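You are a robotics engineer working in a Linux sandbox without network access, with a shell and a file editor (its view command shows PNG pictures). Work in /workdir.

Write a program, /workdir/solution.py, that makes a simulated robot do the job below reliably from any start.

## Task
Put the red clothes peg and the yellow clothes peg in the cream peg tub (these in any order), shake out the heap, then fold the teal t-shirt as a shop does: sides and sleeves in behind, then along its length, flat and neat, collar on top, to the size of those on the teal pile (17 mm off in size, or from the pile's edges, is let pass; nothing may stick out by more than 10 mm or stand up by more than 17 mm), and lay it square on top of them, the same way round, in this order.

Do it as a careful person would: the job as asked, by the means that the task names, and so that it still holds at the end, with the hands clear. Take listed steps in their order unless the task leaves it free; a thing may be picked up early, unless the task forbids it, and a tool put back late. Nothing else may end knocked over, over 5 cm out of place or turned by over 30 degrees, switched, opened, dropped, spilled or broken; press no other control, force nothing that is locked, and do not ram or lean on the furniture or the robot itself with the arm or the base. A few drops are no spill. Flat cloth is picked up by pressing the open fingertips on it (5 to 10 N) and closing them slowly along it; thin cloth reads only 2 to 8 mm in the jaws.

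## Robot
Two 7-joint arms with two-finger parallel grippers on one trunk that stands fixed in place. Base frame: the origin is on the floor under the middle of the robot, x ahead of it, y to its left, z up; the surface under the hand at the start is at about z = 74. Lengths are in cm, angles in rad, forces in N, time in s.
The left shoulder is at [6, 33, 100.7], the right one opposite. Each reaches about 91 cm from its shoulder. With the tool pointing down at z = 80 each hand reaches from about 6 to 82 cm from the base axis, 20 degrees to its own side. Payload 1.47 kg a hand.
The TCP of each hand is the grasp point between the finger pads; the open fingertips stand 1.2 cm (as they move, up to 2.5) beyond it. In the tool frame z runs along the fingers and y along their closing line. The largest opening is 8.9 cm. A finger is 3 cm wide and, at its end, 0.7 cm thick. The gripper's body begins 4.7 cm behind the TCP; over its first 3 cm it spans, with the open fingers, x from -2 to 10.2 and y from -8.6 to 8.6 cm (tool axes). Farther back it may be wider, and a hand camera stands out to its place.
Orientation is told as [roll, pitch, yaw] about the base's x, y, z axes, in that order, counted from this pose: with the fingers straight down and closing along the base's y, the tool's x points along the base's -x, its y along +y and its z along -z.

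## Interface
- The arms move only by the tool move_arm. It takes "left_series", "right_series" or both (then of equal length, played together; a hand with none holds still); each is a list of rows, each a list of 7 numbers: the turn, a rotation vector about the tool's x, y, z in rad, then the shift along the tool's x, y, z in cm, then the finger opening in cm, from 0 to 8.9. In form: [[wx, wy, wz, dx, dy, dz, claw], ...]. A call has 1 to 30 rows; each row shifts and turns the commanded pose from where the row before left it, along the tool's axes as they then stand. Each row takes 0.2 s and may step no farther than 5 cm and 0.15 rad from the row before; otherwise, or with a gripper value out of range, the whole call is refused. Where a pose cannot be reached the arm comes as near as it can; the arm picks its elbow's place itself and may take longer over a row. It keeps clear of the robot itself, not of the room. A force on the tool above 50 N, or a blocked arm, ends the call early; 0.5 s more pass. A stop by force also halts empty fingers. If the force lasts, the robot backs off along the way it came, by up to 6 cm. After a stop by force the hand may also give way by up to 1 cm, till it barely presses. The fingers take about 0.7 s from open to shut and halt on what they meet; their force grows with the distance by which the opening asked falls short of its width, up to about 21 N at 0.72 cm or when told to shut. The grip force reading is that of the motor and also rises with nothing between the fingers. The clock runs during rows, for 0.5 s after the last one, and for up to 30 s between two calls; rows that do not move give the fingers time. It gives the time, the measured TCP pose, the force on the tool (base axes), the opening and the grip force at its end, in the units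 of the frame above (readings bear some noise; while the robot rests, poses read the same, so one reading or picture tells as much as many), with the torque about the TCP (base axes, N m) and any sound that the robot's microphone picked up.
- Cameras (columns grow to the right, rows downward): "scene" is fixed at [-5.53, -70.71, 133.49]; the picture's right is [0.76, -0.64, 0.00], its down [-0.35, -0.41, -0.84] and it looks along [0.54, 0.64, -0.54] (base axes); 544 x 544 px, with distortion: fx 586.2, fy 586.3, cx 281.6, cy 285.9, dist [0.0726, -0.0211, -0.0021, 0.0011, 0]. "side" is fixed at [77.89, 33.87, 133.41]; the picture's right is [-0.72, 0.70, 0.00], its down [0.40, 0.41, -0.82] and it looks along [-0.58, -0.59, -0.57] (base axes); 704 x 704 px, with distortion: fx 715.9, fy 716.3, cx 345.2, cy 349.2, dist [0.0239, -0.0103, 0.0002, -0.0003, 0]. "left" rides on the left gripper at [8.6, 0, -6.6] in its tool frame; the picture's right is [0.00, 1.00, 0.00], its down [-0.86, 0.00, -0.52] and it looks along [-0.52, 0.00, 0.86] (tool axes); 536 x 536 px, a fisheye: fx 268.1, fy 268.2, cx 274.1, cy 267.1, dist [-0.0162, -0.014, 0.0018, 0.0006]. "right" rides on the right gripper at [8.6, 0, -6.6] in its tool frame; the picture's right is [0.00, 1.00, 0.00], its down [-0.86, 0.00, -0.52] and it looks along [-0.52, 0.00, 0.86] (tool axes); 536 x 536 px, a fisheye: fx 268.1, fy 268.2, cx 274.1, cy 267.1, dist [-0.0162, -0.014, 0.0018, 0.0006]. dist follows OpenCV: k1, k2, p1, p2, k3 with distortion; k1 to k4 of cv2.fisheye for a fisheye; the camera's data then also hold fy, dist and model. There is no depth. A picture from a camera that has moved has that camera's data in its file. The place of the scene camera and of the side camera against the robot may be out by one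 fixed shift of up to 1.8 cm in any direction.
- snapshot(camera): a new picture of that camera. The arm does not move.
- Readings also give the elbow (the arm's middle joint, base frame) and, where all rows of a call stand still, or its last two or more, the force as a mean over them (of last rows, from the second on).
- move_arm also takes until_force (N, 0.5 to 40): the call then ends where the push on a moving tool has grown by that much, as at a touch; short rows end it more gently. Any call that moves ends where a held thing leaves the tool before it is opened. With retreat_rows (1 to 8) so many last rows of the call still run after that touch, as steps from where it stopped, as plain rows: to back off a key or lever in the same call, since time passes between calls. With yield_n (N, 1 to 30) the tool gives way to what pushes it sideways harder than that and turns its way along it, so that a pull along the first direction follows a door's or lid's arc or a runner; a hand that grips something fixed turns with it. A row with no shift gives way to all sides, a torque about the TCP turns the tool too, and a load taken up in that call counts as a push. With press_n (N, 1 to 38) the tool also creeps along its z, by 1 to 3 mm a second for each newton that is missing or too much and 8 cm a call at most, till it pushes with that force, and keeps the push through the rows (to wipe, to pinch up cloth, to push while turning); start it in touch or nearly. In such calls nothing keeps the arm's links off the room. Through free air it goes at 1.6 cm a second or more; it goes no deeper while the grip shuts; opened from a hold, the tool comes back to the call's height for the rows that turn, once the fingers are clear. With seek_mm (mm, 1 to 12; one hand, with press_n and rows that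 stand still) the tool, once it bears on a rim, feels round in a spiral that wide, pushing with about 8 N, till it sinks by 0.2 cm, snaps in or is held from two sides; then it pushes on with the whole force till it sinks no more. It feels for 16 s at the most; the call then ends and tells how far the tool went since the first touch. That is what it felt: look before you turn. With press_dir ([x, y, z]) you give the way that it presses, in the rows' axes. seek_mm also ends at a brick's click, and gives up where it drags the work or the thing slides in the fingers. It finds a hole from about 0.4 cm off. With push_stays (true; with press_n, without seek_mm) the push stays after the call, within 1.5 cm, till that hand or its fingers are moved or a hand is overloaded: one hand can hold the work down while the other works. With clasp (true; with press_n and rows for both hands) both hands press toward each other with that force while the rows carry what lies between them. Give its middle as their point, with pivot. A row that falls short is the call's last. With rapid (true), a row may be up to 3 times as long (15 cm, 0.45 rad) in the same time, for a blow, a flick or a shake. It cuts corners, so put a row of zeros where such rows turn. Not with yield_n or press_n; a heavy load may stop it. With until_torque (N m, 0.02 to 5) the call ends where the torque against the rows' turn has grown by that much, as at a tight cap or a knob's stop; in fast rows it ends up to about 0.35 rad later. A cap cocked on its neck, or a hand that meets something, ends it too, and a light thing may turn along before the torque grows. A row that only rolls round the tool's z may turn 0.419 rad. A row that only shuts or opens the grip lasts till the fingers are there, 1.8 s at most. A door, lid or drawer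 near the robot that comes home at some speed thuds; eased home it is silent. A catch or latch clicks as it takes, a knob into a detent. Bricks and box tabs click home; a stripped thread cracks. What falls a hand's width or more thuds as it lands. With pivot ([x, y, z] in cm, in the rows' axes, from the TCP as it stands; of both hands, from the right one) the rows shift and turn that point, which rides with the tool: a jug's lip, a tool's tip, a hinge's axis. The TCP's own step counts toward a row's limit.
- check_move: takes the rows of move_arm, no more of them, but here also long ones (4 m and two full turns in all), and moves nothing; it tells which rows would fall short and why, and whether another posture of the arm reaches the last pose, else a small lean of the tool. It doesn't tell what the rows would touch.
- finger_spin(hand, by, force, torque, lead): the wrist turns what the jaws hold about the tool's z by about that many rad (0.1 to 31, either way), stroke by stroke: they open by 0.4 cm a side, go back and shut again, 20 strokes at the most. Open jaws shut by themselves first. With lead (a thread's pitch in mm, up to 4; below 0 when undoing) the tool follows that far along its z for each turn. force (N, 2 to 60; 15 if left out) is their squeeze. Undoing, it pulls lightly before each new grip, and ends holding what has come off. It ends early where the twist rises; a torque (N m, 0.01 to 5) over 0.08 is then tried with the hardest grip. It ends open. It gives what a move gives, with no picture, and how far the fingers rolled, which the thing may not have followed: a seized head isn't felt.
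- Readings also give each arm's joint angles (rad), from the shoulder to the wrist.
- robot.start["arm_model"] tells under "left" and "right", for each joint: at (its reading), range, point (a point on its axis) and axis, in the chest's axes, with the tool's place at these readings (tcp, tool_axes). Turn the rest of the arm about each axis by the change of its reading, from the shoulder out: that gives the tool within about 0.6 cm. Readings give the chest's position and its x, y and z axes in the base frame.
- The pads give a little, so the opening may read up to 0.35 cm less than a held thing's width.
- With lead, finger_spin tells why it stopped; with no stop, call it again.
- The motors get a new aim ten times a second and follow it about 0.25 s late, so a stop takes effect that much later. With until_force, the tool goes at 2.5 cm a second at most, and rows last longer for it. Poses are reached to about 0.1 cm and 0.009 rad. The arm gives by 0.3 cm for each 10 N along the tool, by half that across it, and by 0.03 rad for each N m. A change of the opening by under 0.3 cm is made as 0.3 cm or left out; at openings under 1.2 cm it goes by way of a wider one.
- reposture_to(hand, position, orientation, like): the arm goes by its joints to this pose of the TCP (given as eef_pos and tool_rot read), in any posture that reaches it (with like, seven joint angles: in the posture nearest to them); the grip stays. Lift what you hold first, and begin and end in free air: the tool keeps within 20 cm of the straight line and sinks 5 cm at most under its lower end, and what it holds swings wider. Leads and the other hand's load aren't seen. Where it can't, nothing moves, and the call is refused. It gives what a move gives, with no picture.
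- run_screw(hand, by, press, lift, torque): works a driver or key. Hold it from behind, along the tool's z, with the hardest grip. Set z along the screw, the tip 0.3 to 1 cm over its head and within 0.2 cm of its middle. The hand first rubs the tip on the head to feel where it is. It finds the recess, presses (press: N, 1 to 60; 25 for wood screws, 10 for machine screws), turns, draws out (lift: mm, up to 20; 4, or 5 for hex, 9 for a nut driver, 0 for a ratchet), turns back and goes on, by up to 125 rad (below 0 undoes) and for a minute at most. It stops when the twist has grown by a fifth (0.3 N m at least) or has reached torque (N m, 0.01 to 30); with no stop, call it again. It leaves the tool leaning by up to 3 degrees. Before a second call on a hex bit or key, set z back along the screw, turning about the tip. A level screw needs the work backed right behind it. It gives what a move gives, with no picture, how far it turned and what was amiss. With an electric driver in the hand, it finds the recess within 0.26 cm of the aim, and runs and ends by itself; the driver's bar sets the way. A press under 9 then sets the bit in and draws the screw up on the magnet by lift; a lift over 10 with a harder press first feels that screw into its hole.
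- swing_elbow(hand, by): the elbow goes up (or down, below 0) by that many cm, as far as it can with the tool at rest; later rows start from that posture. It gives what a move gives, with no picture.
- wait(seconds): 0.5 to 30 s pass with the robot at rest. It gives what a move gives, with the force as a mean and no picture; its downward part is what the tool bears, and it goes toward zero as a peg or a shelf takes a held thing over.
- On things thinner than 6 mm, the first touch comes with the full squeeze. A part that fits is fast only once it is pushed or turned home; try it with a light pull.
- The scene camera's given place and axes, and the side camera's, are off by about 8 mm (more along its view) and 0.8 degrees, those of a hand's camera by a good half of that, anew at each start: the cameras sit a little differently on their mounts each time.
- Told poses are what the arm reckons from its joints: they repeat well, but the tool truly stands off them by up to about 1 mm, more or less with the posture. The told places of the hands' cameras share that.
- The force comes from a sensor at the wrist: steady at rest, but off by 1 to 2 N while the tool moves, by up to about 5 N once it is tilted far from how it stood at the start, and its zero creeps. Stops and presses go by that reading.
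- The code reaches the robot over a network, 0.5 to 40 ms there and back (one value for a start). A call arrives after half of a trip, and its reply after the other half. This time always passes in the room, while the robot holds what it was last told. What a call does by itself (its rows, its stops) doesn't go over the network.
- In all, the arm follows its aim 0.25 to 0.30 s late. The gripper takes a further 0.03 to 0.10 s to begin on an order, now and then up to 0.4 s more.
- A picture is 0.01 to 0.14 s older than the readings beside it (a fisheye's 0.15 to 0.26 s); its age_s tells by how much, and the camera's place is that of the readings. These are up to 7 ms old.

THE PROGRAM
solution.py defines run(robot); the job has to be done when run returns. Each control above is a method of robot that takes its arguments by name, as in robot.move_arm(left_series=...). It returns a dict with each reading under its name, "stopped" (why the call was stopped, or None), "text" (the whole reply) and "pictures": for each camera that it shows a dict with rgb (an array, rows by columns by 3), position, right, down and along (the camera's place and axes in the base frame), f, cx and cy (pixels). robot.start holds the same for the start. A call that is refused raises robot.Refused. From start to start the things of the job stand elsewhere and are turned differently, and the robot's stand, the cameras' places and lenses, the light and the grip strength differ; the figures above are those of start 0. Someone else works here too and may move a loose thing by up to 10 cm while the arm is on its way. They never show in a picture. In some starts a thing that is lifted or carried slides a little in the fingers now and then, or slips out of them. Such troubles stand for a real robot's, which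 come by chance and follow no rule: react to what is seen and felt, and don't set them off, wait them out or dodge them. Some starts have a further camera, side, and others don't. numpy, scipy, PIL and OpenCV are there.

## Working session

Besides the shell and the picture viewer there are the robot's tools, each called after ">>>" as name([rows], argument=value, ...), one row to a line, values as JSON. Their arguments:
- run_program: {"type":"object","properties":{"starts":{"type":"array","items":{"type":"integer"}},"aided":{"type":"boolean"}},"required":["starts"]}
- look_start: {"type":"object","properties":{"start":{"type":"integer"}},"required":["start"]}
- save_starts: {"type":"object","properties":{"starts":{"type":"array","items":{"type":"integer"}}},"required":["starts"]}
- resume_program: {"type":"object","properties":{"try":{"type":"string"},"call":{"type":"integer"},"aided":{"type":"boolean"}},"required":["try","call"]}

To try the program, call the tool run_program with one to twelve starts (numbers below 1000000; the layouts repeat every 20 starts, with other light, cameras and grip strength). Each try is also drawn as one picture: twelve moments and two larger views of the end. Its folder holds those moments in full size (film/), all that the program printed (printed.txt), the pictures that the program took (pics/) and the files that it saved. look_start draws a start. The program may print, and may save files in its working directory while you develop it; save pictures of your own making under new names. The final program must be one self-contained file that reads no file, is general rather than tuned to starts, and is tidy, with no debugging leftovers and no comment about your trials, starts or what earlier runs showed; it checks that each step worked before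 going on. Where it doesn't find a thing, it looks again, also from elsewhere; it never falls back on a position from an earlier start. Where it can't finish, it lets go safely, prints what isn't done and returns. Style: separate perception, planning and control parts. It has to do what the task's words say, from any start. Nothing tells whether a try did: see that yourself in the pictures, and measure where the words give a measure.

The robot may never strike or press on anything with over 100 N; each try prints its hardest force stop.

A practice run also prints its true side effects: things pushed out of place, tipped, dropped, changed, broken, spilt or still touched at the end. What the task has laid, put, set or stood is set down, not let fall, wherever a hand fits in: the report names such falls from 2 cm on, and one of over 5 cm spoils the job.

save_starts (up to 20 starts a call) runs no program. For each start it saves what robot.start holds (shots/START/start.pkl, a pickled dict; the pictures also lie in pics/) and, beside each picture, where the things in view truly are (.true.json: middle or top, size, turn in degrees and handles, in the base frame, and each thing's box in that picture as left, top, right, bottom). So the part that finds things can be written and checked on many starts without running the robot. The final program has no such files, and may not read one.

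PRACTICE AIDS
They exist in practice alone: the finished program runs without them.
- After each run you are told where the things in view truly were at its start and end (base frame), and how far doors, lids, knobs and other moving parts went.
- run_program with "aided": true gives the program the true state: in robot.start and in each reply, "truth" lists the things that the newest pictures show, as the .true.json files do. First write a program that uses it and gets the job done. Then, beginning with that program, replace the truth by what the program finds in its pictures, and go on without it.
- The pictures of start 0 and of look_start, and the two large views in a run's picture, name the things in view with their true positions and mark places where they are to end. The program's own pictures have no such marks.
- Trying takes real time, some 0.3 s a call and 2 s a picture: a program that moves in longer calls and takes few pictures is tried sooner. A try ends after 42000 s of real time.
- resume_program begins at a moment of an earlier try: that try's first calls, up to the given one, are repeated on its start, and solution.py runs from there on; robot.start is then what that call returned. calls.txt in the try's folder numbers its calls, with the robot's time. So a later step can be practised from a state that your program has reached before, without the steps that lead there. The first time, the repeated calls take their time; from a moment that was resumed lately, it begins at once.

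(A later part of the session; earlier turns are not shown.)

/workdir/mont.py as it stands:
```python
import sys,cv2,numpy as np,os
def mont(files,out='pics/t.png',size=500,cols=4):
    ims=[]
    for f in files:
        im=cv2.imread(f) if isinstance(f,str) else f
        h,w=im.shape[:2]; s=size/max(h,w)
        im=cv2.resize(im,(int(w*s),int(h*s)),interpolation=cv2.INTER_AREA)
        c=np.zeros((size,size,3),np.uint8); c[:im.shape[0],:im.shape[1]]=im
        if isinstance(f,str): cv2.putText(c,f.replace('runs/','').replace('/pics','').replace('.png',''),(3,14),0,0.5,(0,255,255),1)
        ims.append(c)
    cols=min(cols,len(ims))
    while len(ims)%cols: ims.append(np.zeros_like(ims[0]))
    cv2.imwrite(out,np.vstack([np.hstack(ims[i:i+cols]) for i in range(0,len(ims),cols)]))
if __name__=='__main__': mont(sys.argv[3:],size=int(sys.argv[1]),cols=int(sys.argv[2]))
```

View /workdir/pics/t.png

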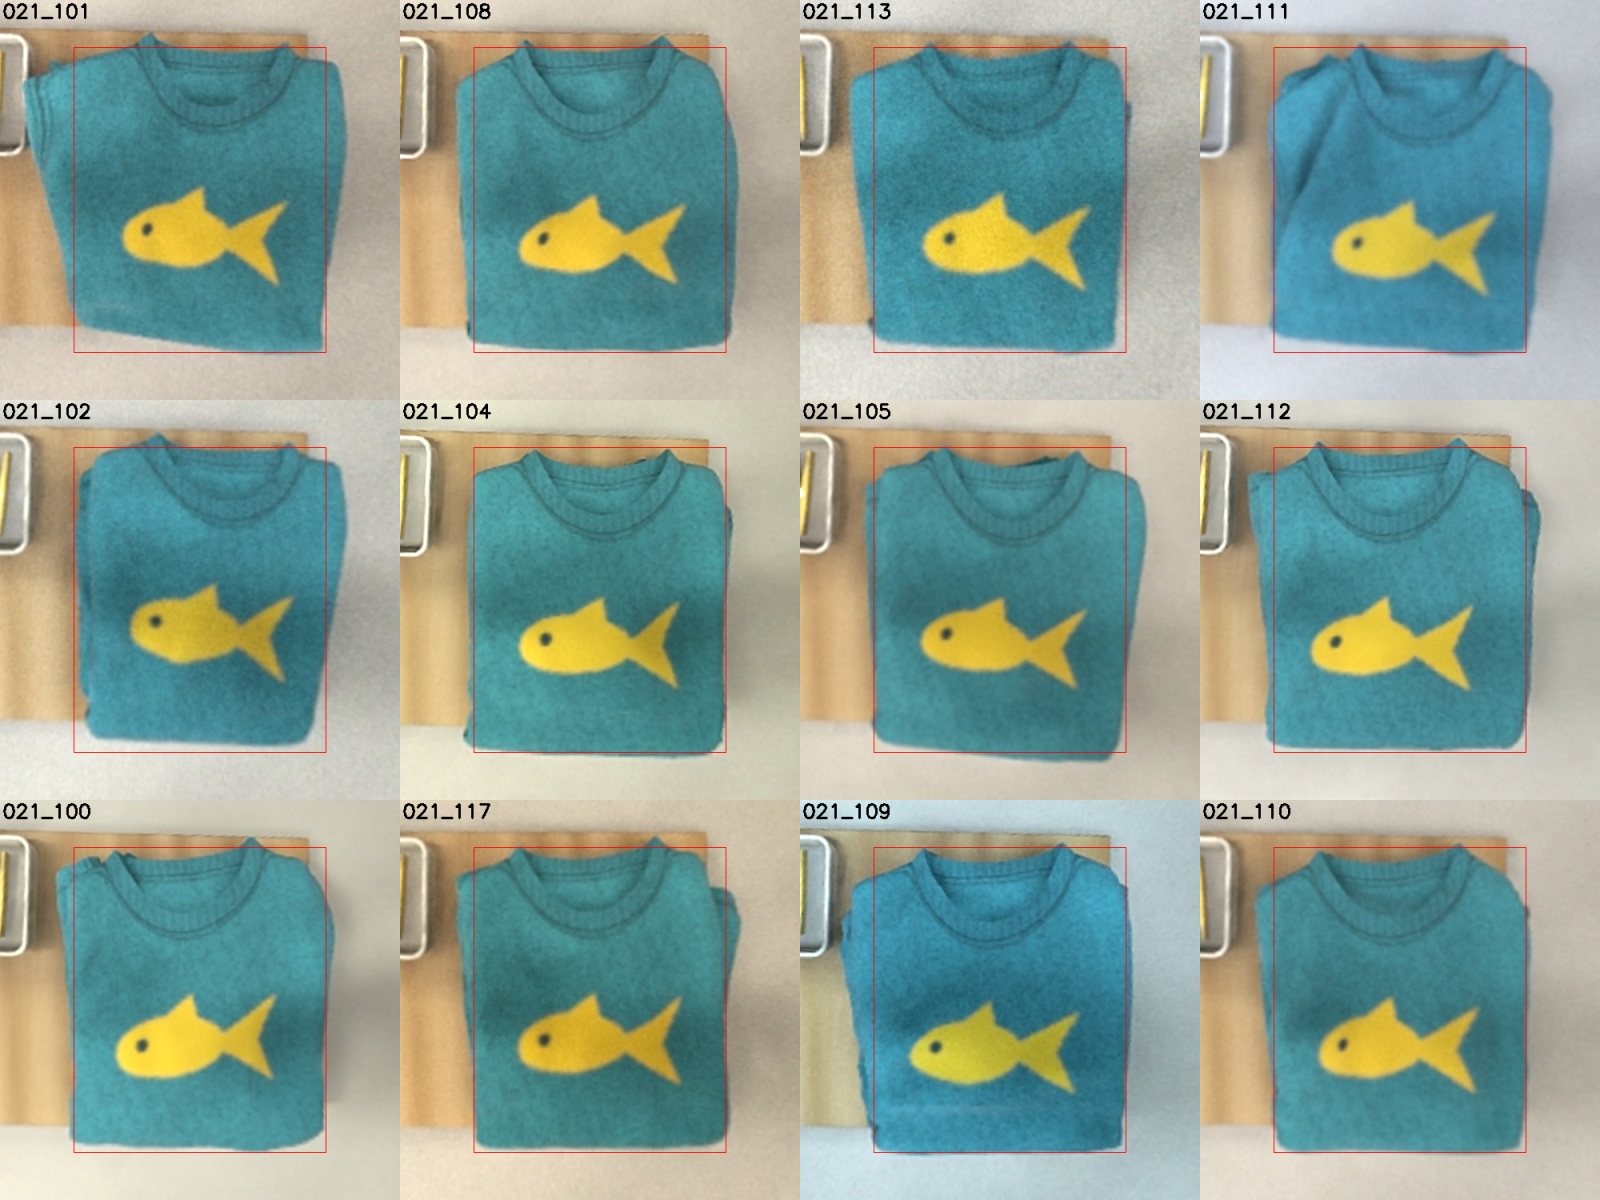

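```bash
cd /workdir && ls && ls src dev && wc -l src/*
```

```text
dev
mk.sh
mont.py
pics
runs
sheet.py
shots
sidev.py
solution.py
src
src_015
src_017
src_019
src_021
start0
tr.py
tv.py
dev:
b1.py
b2.py
b3.py
b4.py
base.py
cmp.py
dry.py
dry2.py
e1.py
e2.py
e3.py
e4.py
e5.py
e6.py
e7.py
e8.py
e9.py
ed.py
fin.py
hang.py
lay.py
load.py
mock.py
mounts008.pkl
sils.py
steps.py
stereo.py
story.py
t1.py
t2.py
tcal.py
tcal2.py
them.py
tmask.py
tpink.py
tthings.py
tvs.py
wrap.py
zoom.py
zs.py

src:
p0_head.py
p1_camera.py
p2_things.py
p3_shirt.py
p4_paths.py
p5_plans.py
p6_control.py
p7_job.py
   82 src/p0_head.py
  210 src/p1_camera.py
  129 src/p2_things.py
   97 src/p3_shirt.py
  156 src/p4_paths.py
  238 src/p5_plans.py
  126 src/p6_control.py
  315 src/p7_job.py
 1353 total
```

```bash
cd /workdir && cat dev/hang.py && ls tries 2>/dev/null | tail -30
```

```text
import sys,glob,cv2,numpy as np
sys.path.insert(0,'/workdir')
from mont import mont
run,cam=sys.argv[1:3]; idx=[int(i) for i in sys.argv[3].split(',')]; ims=[]
for s in sys.argv[4:]:
    fs=sorted(glob.glob(f'runs/{run}_start{s}/o*_{cam}_carry_packet.jpg'))
    for i in idx if fs else []:
        im=cv2.imread(fs[i]); im=np.clip(255*(im/255*1.6)**.85,0,255).astype(np.uint8); cv2.putText(im,f'{s}/{i}',(3,20),0,.7,(0,0,255),2); ims.append(im)
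mont(ims,size=400 if len(ims)<=12 else 266,cols=4 if len(ims)<=12 else 6)
```

```bash
cd /workdir && cat src/p0_head.py src/p4_paths.py src/p5_plans.py
```

```text
"""Pegs into their tub; the t-shirt shaken out, folded and laid on the pile.

Lengths are in cm and angles in rad, in the robot's base frame. The file has
four parts: perception, planning, control, and the job that ties them together.
"""
import itertools
from collections import namedtuple
from contextlib import suppress

import cv2
import numpy as np
from scipy.ndimage import maximum_filter1d
from scipy.optimize import least_squares, minimize
from scipy.spatial.transform import Rotation

PI = np.pi
LEFT, RIGHT = "left", "right"
HANDS = (LEFT, RIGHT)
SIDE = {LEFT: 1.0, RIGHT: -1.0}
AHEAD = np.array([1.0, 0.0])

TABLE = 74.0
BOARD_TOP = TABLE + 0.8
BOARD_HALF = np.array([13.0, 17.0])
BOARD_CORNERS = BOARD_HALF * [(1, -1), (1, 1), (-1, 1), (-1, -1)]
BASIN_HEIGHT = 7.0
TUB_SIDE, TUB_HEIGHT, TUB_FLOOR = 9.5, 4.0, 0.4
PEG_LENGTH, PEG_HEIGHT = 7.2, 1.6
PILE_TOP = BOARD_TOP + 4.2
STACK_TOP = PILE_TOP + 2.5


class Unfinished(Exception):
    """A step of the job that could not be done."""


class Mishap(Exception):
    """Something went wrong that another attempt may put right."""


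def unit(vector):
    vector = np.asarray(vector, float)
    return vector / (np.linalg.norm(vector) + 1e-12)


def heading(vector):
    return float(np.arctan2(vector[1], vector[0]))


def towards(angle):
    return np.array([np.cos(angle), np.sin(angle)])


def left_of(vector):
    return np.array([-vector[1], vector[0]])


def wrapped(angle, period=2 * PI):
    return (angle + period / 2) % period - period / 2


def distance(a, b):
    return float(np.linalg.norm(np.subtract(a, b)))


class Place(namedtuple("Place", "origin angle")):
    """A frame on the table: its first axis points along `angle`."""

    @property
    def along(self):
        return towards(self.angle)

    @property
    def across(self):
        return left_of(self.along)

    def world(self, points):
        return self.origin + np.asarray(points, float) @ np.array([self.along, self.across])

    def local(self, points):
        return (np.asarray(points, float) - self.origin) @ np.array([self.along, self.across]).T



# ---------------------------------------------------------------------------
# Planning: poses and paths
# ---------------------------------------------------------------------------

ROW_TIME = 0.2
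FINGER_LENGTH, WRIST_TO_TIPS = 2.45, 27.1
WIDE, WIDE_SHORTER = 8.9, 1.25
CAMERA_ON_TOOL = np.array([8.6, 0.0, -6.6])
POINTING_DOWN = np.diag([-1.0, 1.0, -1.0])
SHOULDER = {LEFT: np.array([6.0, 33.0, 100.7]), RIGHT: np.array([6.0, -33.0, 100.7])}
UPRIGHT = np.zeros(2)


class Pose(namedtuple("Pose", "x y z yaw lean_x lean_y opening")):
    """A hand: the place of its fingertips, its turn about the vertical, the way and angle that its fingers lean."""

    @staticmethod
    def of(at, z, yaw, lean=UPRIGHT, opening=0.0):
        return Pose(*at, z, yaw, *lean, opening)

    @staticmethod
    def of_tool(tcp, axes, near_yaw, opening):
        lean = unit(axes[:2, 2]) * np.arccos(np.clip(-axes[2, 2], -1, 1))
        turn = Rotation.from_rotvec([-lean[1], lean[0], 0]).as_matrix() @ axes @ POINTING_DOWN
        tips = tcp + FINGER_LENGTH * axes[:, 2]
        return Pose.of(tips[:2], tips[2], near_yaw + wrapped(heading(turn[:, 0]) - near_yaw), lean, opening)

    @staticmethod
    def of_camera(camera, yaw, lean=UPRIGHT):
        axes = Pose.of((0, 0), 0, yaw, lean).axes
        return Pose.of_tool(camera - axes @ CAMERA_ON_TOOL, axes, yaw, WIDE)

    @property
    def at(self):
        return np.array([self.x, self.y])

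    @property
    def lean(self):
        return np.array([self.lean_x, self.lean_y])

    @property
    def axes(self):
        turn = Rotation.from_rotvec([self.lean_y, -self.lean_x, 0]) * Rotation.from_rotvec([0, 0, self.yaw])
        return turn.as_matrix() @ POINTING_DOWN

    @property
    def tcp(self):
        return np.array(self[:3]) - FINGER_LENGTH * self.axes[:, 2]

    def but(self, at=None, lean=None, **changes):
        if at is not None:
            changes.update(x=at[0], y=at[1])
        if lean is not None:
            changes.update(lean_x=lean[0], lean_y=lean[1])
        return self._replace(**changes)

    def moved(self, by=(0, 0), up=0.0):
        return self.but(at=self.at + by, z=self.z + up)

    def by_finger(self, side):
        """The pose that has its finger on that side where this one has the middle between the fingers."""
        closing = self.axes[:, 1]
        shift = -closing * np.sign(closing[:2] @ side) * self.opening / 2
        return self.moved(shift[:2], shift[2])


def azimuth(hand, at):
    return heading(np.subtract(at[:2], SHOULDER[hand][:2]))


def yaw_for(hand, at, camera):
    """The yaw within the wrist's range that puts the hand's camera on the given side."""
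    return azimuth(hand, at) + (heading(camera) + PI - azimuth(hand, at)) % (2 * PI)


def yaw_margin(hand, at, yaw):
    return PI - 0.1 - abs(yaw - azimuth(hand, at) - PI)


def in_reach(hand, pose):
    """Whether the wrist is neither too far from the shoulder nor too near."""
    fingers = pose.axes[:, 2]
    wrist = np.array(pose[:3]) - WRIST_TO_TIPS * fingers - SHOULDER[hand]
    stretch = np.hypot(wrist @ fingers, np.linalg.norm(np.cross(wrist, fingers)) - 7.6)
    return stretch <= 63.5 and np.linalg.norm(wrist) >= 22.5


def within_reach(hand, pose):
    """The pose, leaning just enough more to be in reach."""
    away = towards(azimuth(hand, pose.at))
    leaning = (pose.but(lean=pose.lean + extra * away) for extra in sorted(0.05 * np.arange(-14, 21), key=abs))
    return next((each for each in leaning if in_reach(hand, each)), pose)


def eased(routes, speed):
    """Evenly timed poses along the hands' routes, in step with each other, with a soft start and stop."""
    routes = {hand: np.array(route) for hand, route in routes.items()}
    legs = np.array([np.diff(route, axis=0) for route in routes.values()])
    shifts = np.linalg.norm(legs[..., :3], axis=-1) / (speed * ROW_TIME)
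    turns = (np.abs(legs[..., 3]) + np.linalg.norm(legs[..., 4:6], axis=-1)) / 0.21
    marks = np.r_[0, np.cumsum(np.maximum(shifts, turns).max(0) + 1e-6)]
    times = np.linspace(0, 1, max(3, int(np.ceil(marks[-1]))) + 1)[1:]
    done = marks[-1] * (times - 0.85 * np.sin(2 * PI * times) / (2 * PI))
    return {hand: [Pose(*row) for row in np.transpose([np.interp(done, marks, column) for column in route.T])]
            for hand, route in routes.items()}


def straight(start, end, rows):
    return [Pose(*row) for row in np.linspace(start, end, rows + 1)[1:]]


def in_short_steps(paths, most_shift, most_turn):
    """The hands' paths with poses put in wherever a step is too long for one row."""
    steps = np.array([np.diff(path, axis=0) for path in paths.values()])
    turns = np.abs(steps[..., 3]) + np.linalg.norm(steps[..., 4:6], axis=-1)
    shifts = np.linalg.norm(steps[..., :3], axis=-1) + FINGER_LENGTH * turns
    parts = np.maximum(shifts / most_shift, turns / most_turn).max(0).astype(int) + 1
    return {hand: [pose for a, b, rows in zip(path, path[1:], parts) for pose in straight(a, b, rows)]
            for hand, path in paths.items()}


def rows_along(poses):
    """The rows of move_arm that lead from the first pose through the others."""
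    return [[*map(float, Rotation.from_matrix(a.axes.T @ b.axes).as_rotvec()), *map(float, a.axes.T @ (b.tcp - a.tcp)),
             float(np.clip(b.opening, 0, WIDE))] for a, b in zip(poses, poses[1:])]


def closing_path(start, sweep):
    """Shuts the fingers slowly; with a sweep, the hand follows so that the finger on that side stays put."""
    openings = [start.opening] * 2 + list(np.linspace(start.opening, 1.4, 4)[1:]) + [0.0] * 2
    creep = 0.01 * towards(start.yaw)
    return [start.but(opening=opening).moved(sweep * (start.opening - max(opening, 0.4)) / 2 + creep * row)
            for row, opening in enumerate(openings)]


def fold_path(hand, start, fold, rows):
    """An arch from the hand's place to its mirror image beyond the crease, the wrist going ahead of the fingers."""
    way, off = unit(fold.landing - fold.pinch.at), start.at - fold.pinch.at
    radius = distance(fold.landing, fold.pinch.at) / 2 - off @ way
    arch = [start.but(at=start.at + way * radius * (1 - np.cos(PI * t)), lean=-way * fold.lean * min(3 * t, 1),
                      z=start.z + (TABLE + fold.height - start.z) * t + 0.9 * radius * np.sin(PI * t))
            for t in np.r_[np.linspace(0, 1, rows + 1)[1:-1], 0.985, 1]]
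    return [within_reach(hand, pose) for pose in arch]


def stroke_path(hand, start, way, height, length, opening=2.5):
    """Lets go of an edge and draws the rear finger over it, which smooths out the crimp of the pinch."""
    rise = opening * np.sin(np.linalg.norm(start.lean))
    z = TABLE + height
    steps = [(0, start.z + rise, 1), (0.02, start.z + rise, 1), (0.3 * length, z + 0.8 * rise, 0.8),
             (0.65 * length, z + 0.6 * rise, 0.6), (length, z + 0.4 * rise, 0.4), (length + 1, z + 4, 0.2), (length + 1, z + 8, 0)]
    path = [start.but(z=start.z + rise / 2, opening=opening / 2 + 0.1)]
    path += [start.but(at=start.at + way * s, z=level, lean=start.lean * share, opening=opening) for s, level, share in steps]
    return [within_reach(hand, pose).by_finger(-way) for pose in path]


# ---------------------------------------------------------------------------
# Planning: where to pinch the shirt, and how to hold it
# ---------------------------------------------------------------------------

# The fingers meet `at`; the outer one comes in along `sweep` (zero: both close in); the camera is best on side `camera`.
Pinch = namedtuple("Pinch", "at sweep camera opening floor", defaults=(3.2, TABLE))
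Fold = namedtuple("Fold", "pinch landing height lean")

HEM_AT = 68.0
CREASE, HEM_CREASE = 9.35, 8.3
SLEEVE_HEIGHTS = (1.5, 2.3)
HEM_SHORT = 0.5
PACKET_GRIP = 6.4
PILE_IN_REACH = np.array([44.0, -35.5])


def pinch_pose(hand, pinch, camera):
    return Pose.of(pinch.at - pinch.sweep * pinch.opening / 2, pinch.floor + 0.55, yaw_for(hand, pinch.at, camera), opening=pinch.opening)


class Workspace:
    """The free table between the board and the washing tub; the shirt is laid along the first axis of `lane`."""

    def __init__(self, board, basin):
        self.board = board
        self.basin = cv2.convexHull(basin.astype(np.float32)) if len(basin) else None
        rightmost = board.world(BOARD_CORNERS)[:, 1].max() + 25.5
        for slant in np.arange(0, -0.3, -0.01):
            self.lane = Place(np.array([25.0, max(-2.0 + 12 * slant, rightmost)]) - 25.0 * towards(slant), slant)
            corner, side = (self.from_basin(self.lane.world([along, HALF_WIDTH])) for along in (HEM_AT - 2.2, 48))
            if corner > 6.3 and side > 2.0:
                break

    def from_basin(self, point):
        return np.inf if self.basin is None else -cv2.pointPolygonTest(self.basin, tuple(map(float, point)), True)

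    def can_pinch(self, point):
        off_board = (np.abs(self.board.local(point)) - BOARD_HALF).max() > 2.5
        return 24.5 < point[0] < 72 and point[1] < 38 and off_board and self.from_basin(point) > 3.0

    def pinch_poses(self, pinches, turns=dict.fromkeys(HANDS, 0.0)):
        """The open hands just above the cloth, their cameras clear and their wrists free to go on by `turns`."""
        sides = (1, -1) if distance(pinches[LEFT].at, pinches[RIGHT].at) > 18 else (1,)

        def merit(hand, at, camera):
            yaw = yaw_for(hand, at, camera)
            later = yaw_margin(hand, self.lane.world([30, 0]), yaw + turns[hand])
            clear = min(self.from_basin(at + camera * out) for out in (4, 7, 10)) > 1.0
            return min(yaw_margin(hand, at, yaw), later, 0.15), clear

        poses = {}
        for hand, pinch in pinches.items():
            camera = max((side * pinch.camera for side in sides), key=lambda camera: merit(hand, pinch.at, camera))
            poses[hand] = pinch_pose(hand, pinch, camera)
        return poses

    def plan_hold(self, pinches, lane):
        """Pinch poses for a two-handed hold that is to stand across a lane, and that hold."""
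        line = pinches[LEFT].at - pinches[RIGHT].at
        turns = {hand: wrapped(heading(SIDE[hand] * line) - heading(pinch.camera)) - line_turn(pinches) + lane.angle
                 for hand, pinch in pinches.items()}
        starts = self.pinch_poses(pinches, turns)
        return starts, Hold(lane, float(np.linalg.norm(line)), {hand: starts[hand].yaw + turns[hand] for hand in HANDS})


def line_turn(points):
    """How far the line from the right hand's point to the left hand's is turned from lying straight across."""
    return wrapped(heading(points[LEFT].at - points[RIGHT].at) - PI / 2)


class Hold(namedtuple("Hold", "lane span yaws")):
    """Two hands on the cloth, side by side across a lane: how far apart they are, and their yaws."""

    def pose(self, hand, along, z):
        return Pose.of(self.lane.world([along, SIDE[hand] * self.span / 2]), z, self.yaws[hand])

    def route(self, *points):
        return {hand: [within_reach(hand, self.pose(hand, *point)) for point in points] for hand in HANDS}

    def lift_route(self, starts, along, z):
        """From the pinches up to a point of the lane, turning about the middle between the hands."""
        middle = (np.mean([pose.at for pose in starts.values()], 0) + self.lane.world([along, 0])) / 2
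        back = (line_turn(starts) - self.lane.angle) / 2
        halfway = Hold(Place(middle, self.lane.angle + back), self.span, {hand: yaw + back for hand, yaw in self.yaws.items()})
        return {hand: [starts[hand].moved(up=5), halfway.pose(hand, 0, (TABLE + z) / 2), self.pose(hand, along, z)]
                for hand in HANDS}


def side_by_side(first, second):
    """Two pinches, the one farther left for the left hand."""
    return dict(zip(HANDS, sorted((first, second), key=lambda pinch: -pinch.at[1])))


def end_pinches(seen, workspace, other_pair):
    """Pinches on the two farthest tips of crumpled cloth; with `other_pair`, on its third corner and the tip nearer to that."""
    outline = np.array([point for point in seen.outline[::3] if workspace.can_pinch(point)])
    if len(outline) < 10:
        raise Unfinished("the shirt lies out of reach")
    apart = np.linalg.norm(outline[:, None] - outline, axis=-1)
    tips = outline[list(np.unravel_index(apart.argmax(), apart.shape))]
    if other_pair:
        corner = outline[np.abs((outline - tips[0]) @ left_of(unit(tips[1] - tips[0]))).argmax()]
        pairs = [pair for pair in ((corner, tips[0]), (corner, tips[1])) if distance(*pair) > 18]
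        tips = min(pairs, key=lambda pair: distance(*pair), default=tips)
    return side_by_side(*[Pinch(tip - 1.2 * seen.outward(tip), np.zeros(2), seen.outward(tip)) for tip in tips])


def hem_pinches(hem, face_up):
    """Pinches on the hem's corners, shared out so that the shirt comes down on its face when laid away from the robot."""
    shirt = frame_of_hem(hem)
    pinches = [Pinch(corner + 2.05 * shirt.along - 1.2 * side * shirt.across, shirt.along, side * shirt.across, 3.4)
               for side, corner in zip((1, -1), hem)]
    return dict(zip(HANDS if face_up else HANDS[::-1], pinches))


def changed_over(pinches):
    return {LEFT: pinches[RIGHT], RIGHT: pinches[LEFT]}


def hands_would_cross(pinches):
    def stretch(shared_out):
        return max(distance(pinch.at, SHOULDER[hand][:2]) for hand, pinch in shared_out.items())

    return abs(line_turn(pinches)) > 1.85 or stretch(pinches) > max(67, stretch(changed_over(pinches)))


def ready_to_fold(lying, lane):
    if lying is None or lying.face_up or not lying.flat or distance(*lying.hem) < 28.5:
        return False
    return distance(lying.place.origin, lane.world([HEM_AT, 0])) < 3.5 and abs(wrapped(lying.place.angle - lane.angle - PI)) < 0.15


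def side_fold(seen, shirt, side):
    """Folds for the hem's corner and the sleeve that turn one side in; the side left of the shirt's axis comes second."""
    inward, second = -side * shirt.across, side > 0
    outline = shirt.local(seen.outline)
    sleeve = outline[(outline[:, 0] > 28) & (outline[:, 0] < 37)]
    tip = sleeve[np.argmax(side * sleeve[:, 1])]
    corner_across = seen.extent(shirt, 1, 2, 4)[int(second)] - side * 1.7
    corner = (seen.extent(shirt, 0, corner_across - 0.8, corner_across + 0.8)[0] + 1.7, corner_across)
    far, near = (RIGHT, LEFT) if second else (LEFT, RIGHT)
    grips = {far: (corner, HEM_CREASE, 1.1, 0.2),
             near: (tip - (0, side * 2.2), CREASE, SLEEVE_HEIGHTS[int(second)], 0.6)}
    folds = {}
    for hand, (point, line, height, lean) in grips.items():
        pinch = Pinch(shirt.world(point), inward, -shirt.along, 3.0)
        folds[hand] = Fold(pinch, pinch.at + inward * (2 * (side * point[1] - line) - 0.6), height, lean)
    return folds


def length_fold(seen, shirt):
    """Folds for both hands that bring the narrowed shirt's hem over to its collar."""
    hem_middle, chest_middle = seen.extent(shirt, 1, 3, 10).mean(), seen.extent(shirt, 1, 24, 36).mean()
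    collar = np.mean([seen.extent(shirt, 0, across - 0.6, across + 0.6)[1] for across in (-5.3, 5.3)])
    places = {hand: hem_middle - SIDE[hand] * PACKET_GRIP for hand in HANDS}
    hems = {hand: seen.extent(shirt, 0, across - 1, across + 1)[0] for hand, across in places.items()}
    crease = (collar - HEM_SHORT + np.mean(list(hems.values()))) / 2
    folds = {}
    for hand, across in places.items():
        along = hems[hand] + 2.0
        pinch = Pinch(shirt.world([along, across]), shirt.along, -SIDE[hand] * shirt.across)
        folds[hand] = Fold(pinch, shirt.world([2 * crease - along, across - hem_middle + chest_middle]), 2.4, 0.28)
    return folds


def packet_frame(seen, shirt):
    """The folded shirt's frame: from the middle of its crease toward its collar."""
    crease, collar = seen.extent(shirt, 0, -6, 6)
    near, far = ([along, seen.extent(shirt, 1, along - 2, along + 2).mean()] for along in (crease + 4, collar - 7))
    return Place(shirt.world([crease, near[1]]), shirt.angle + heading(np.subtract(far, near)))


def packet_pinches(packet):
    return {hand: Pinch(packet.world([2.8, -SIDE[hand] * PACKET_GRIP]), packet.along, -SIDE[hand] * packet.across,
                        5.0, TABLE + 0.4) for hand in HANDS}


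# Ways of the fingertips with the packet: how far along, how high, and how far the fingers are rolled forward.
LIFTING = ((-3, TABLE + 8.5, 0), (-10, TABLE + 23, 0), (-10, TABLE + 29, 0))
STACKING = ((12.3, PILE_TOP + 23, 1.0), (12.3, PILE_TOP + 18, 1.0), (3, PILE_TOP + 12.3, 0.8),
            (-6.2, PILE_TOP + 4, 0.45), (-9.1, PILE_TOP + 1.4, 0.38))
LEAVING = ((0, 0.1, 2.5), (0, 0.3, 5), (0, 0.4, 5), (0, 2.6, 5), (0.5, 6.6, 5), (1.5, 10.6, 5))


def packet_pose(hand, lane, span, along, z, roll):
    """A hand on the packet's crease, rolled about it; it leans inward no more than it must, as that buckles the packet."""
    out, rolled = np.r_[SIDE[hand] * lane.across, 0], np.r_[np.sin(roll) * lane.along, -np.cos(roll)]
    tips = np.r_[lane.world([along, SIDE[hand] * span / 2]), z]
    for inward in np.arange(0, 0.6, 0.03):
        fingers, crimp = Place(np.zeros(2), inward).world([(0, 1), (1, 0)]) @ [out, rolled]
        axes = np.column_stack([crimp, np.cross(fingers, crimp), fingers])
        pose = Pose.of_tool(tips - FINGER_LENGTH * fingers, axes, PI + SIDE[hand] * PI / 2, 0.0)
        if in_reach(hand, pose):
            break
    return pose


def packet_route(lane, span, steps):
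    return {hand: [packet_pose(hand, lane, span, *step) for step in steps] for hand in HANDS}


def leaving_path(starts, lane):
    """Opens with the upper fingers at rest, so that the lower ones slip out from under the crease, and rises."""
    return {hand: [within_reach(hand, starts[hand].moved(along * lane.along, up).but(opening=opening).by_finger(lane.along))
                   for along, up, opening in LEAVING] for hand in HANDS}


def pat_poses(pile):
    """The right hand's places above the stack for patting it flat where the sleeves lie."""
    spots = ((0.3, 5.6), (3.3, 5.6), (3.3, -5.6), (0.3, -5.6))
    return [Pose.of(pile.world(spot), STACK_TOP + 1.8, pile.angle + PI / 2, opening=5.4) for spot in spots]


def corner_views(pile):
    """The right hand's poses with its camera above the pile's near right corner and its far left one."""
    corner = np.array([pile.length, pile.width]) / 2
    return [Pose.of_camera(np.r_[pile.place.world(side * corner), PILE_TOP + 29], pile.place.angle + yaw)
            for side, yaw in ((-1, PI / 2), (1, PI))]


def board_shift(board, pile, packet):
    """The shift of the board that brings the pile within reach of both hands; a steeper slant would turn the board."""
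    wanted = (PILE_IN_REACH - pile.origin) @ np.array([board.along, board.across]).T
    room = board.local(packet.points)[:, 1].min() - BOARD_HALF[1] - 1.0
    across = max(min(wanted[1], room), 0.0)
    return board.along * np.clip(wanted[0], -0.2 * across, 0.2 * across) + board.across * across


def push_route(board, shift):
    """The right hand's way down beside the board, along with it on two spread fingers, and up again."""
    way = board.across * np.sign(shift @ board.across)
    contact = board.origin - way * (BOARD_HALF[1] + 1.3)
    touching = Pose.of(contact, TABLE + 0.25 - WIDE_SHORTER, yaw_for(RIGHT, contact, -way), opening=WIDE)
    end = touching.moved(shift)
    return ([touching.moved(-2.2 * way, 16), touching.moved(-2.2 * way)], [touching, end],
            [end.moved(-way), end.moved(-2 * way, 16)])
```

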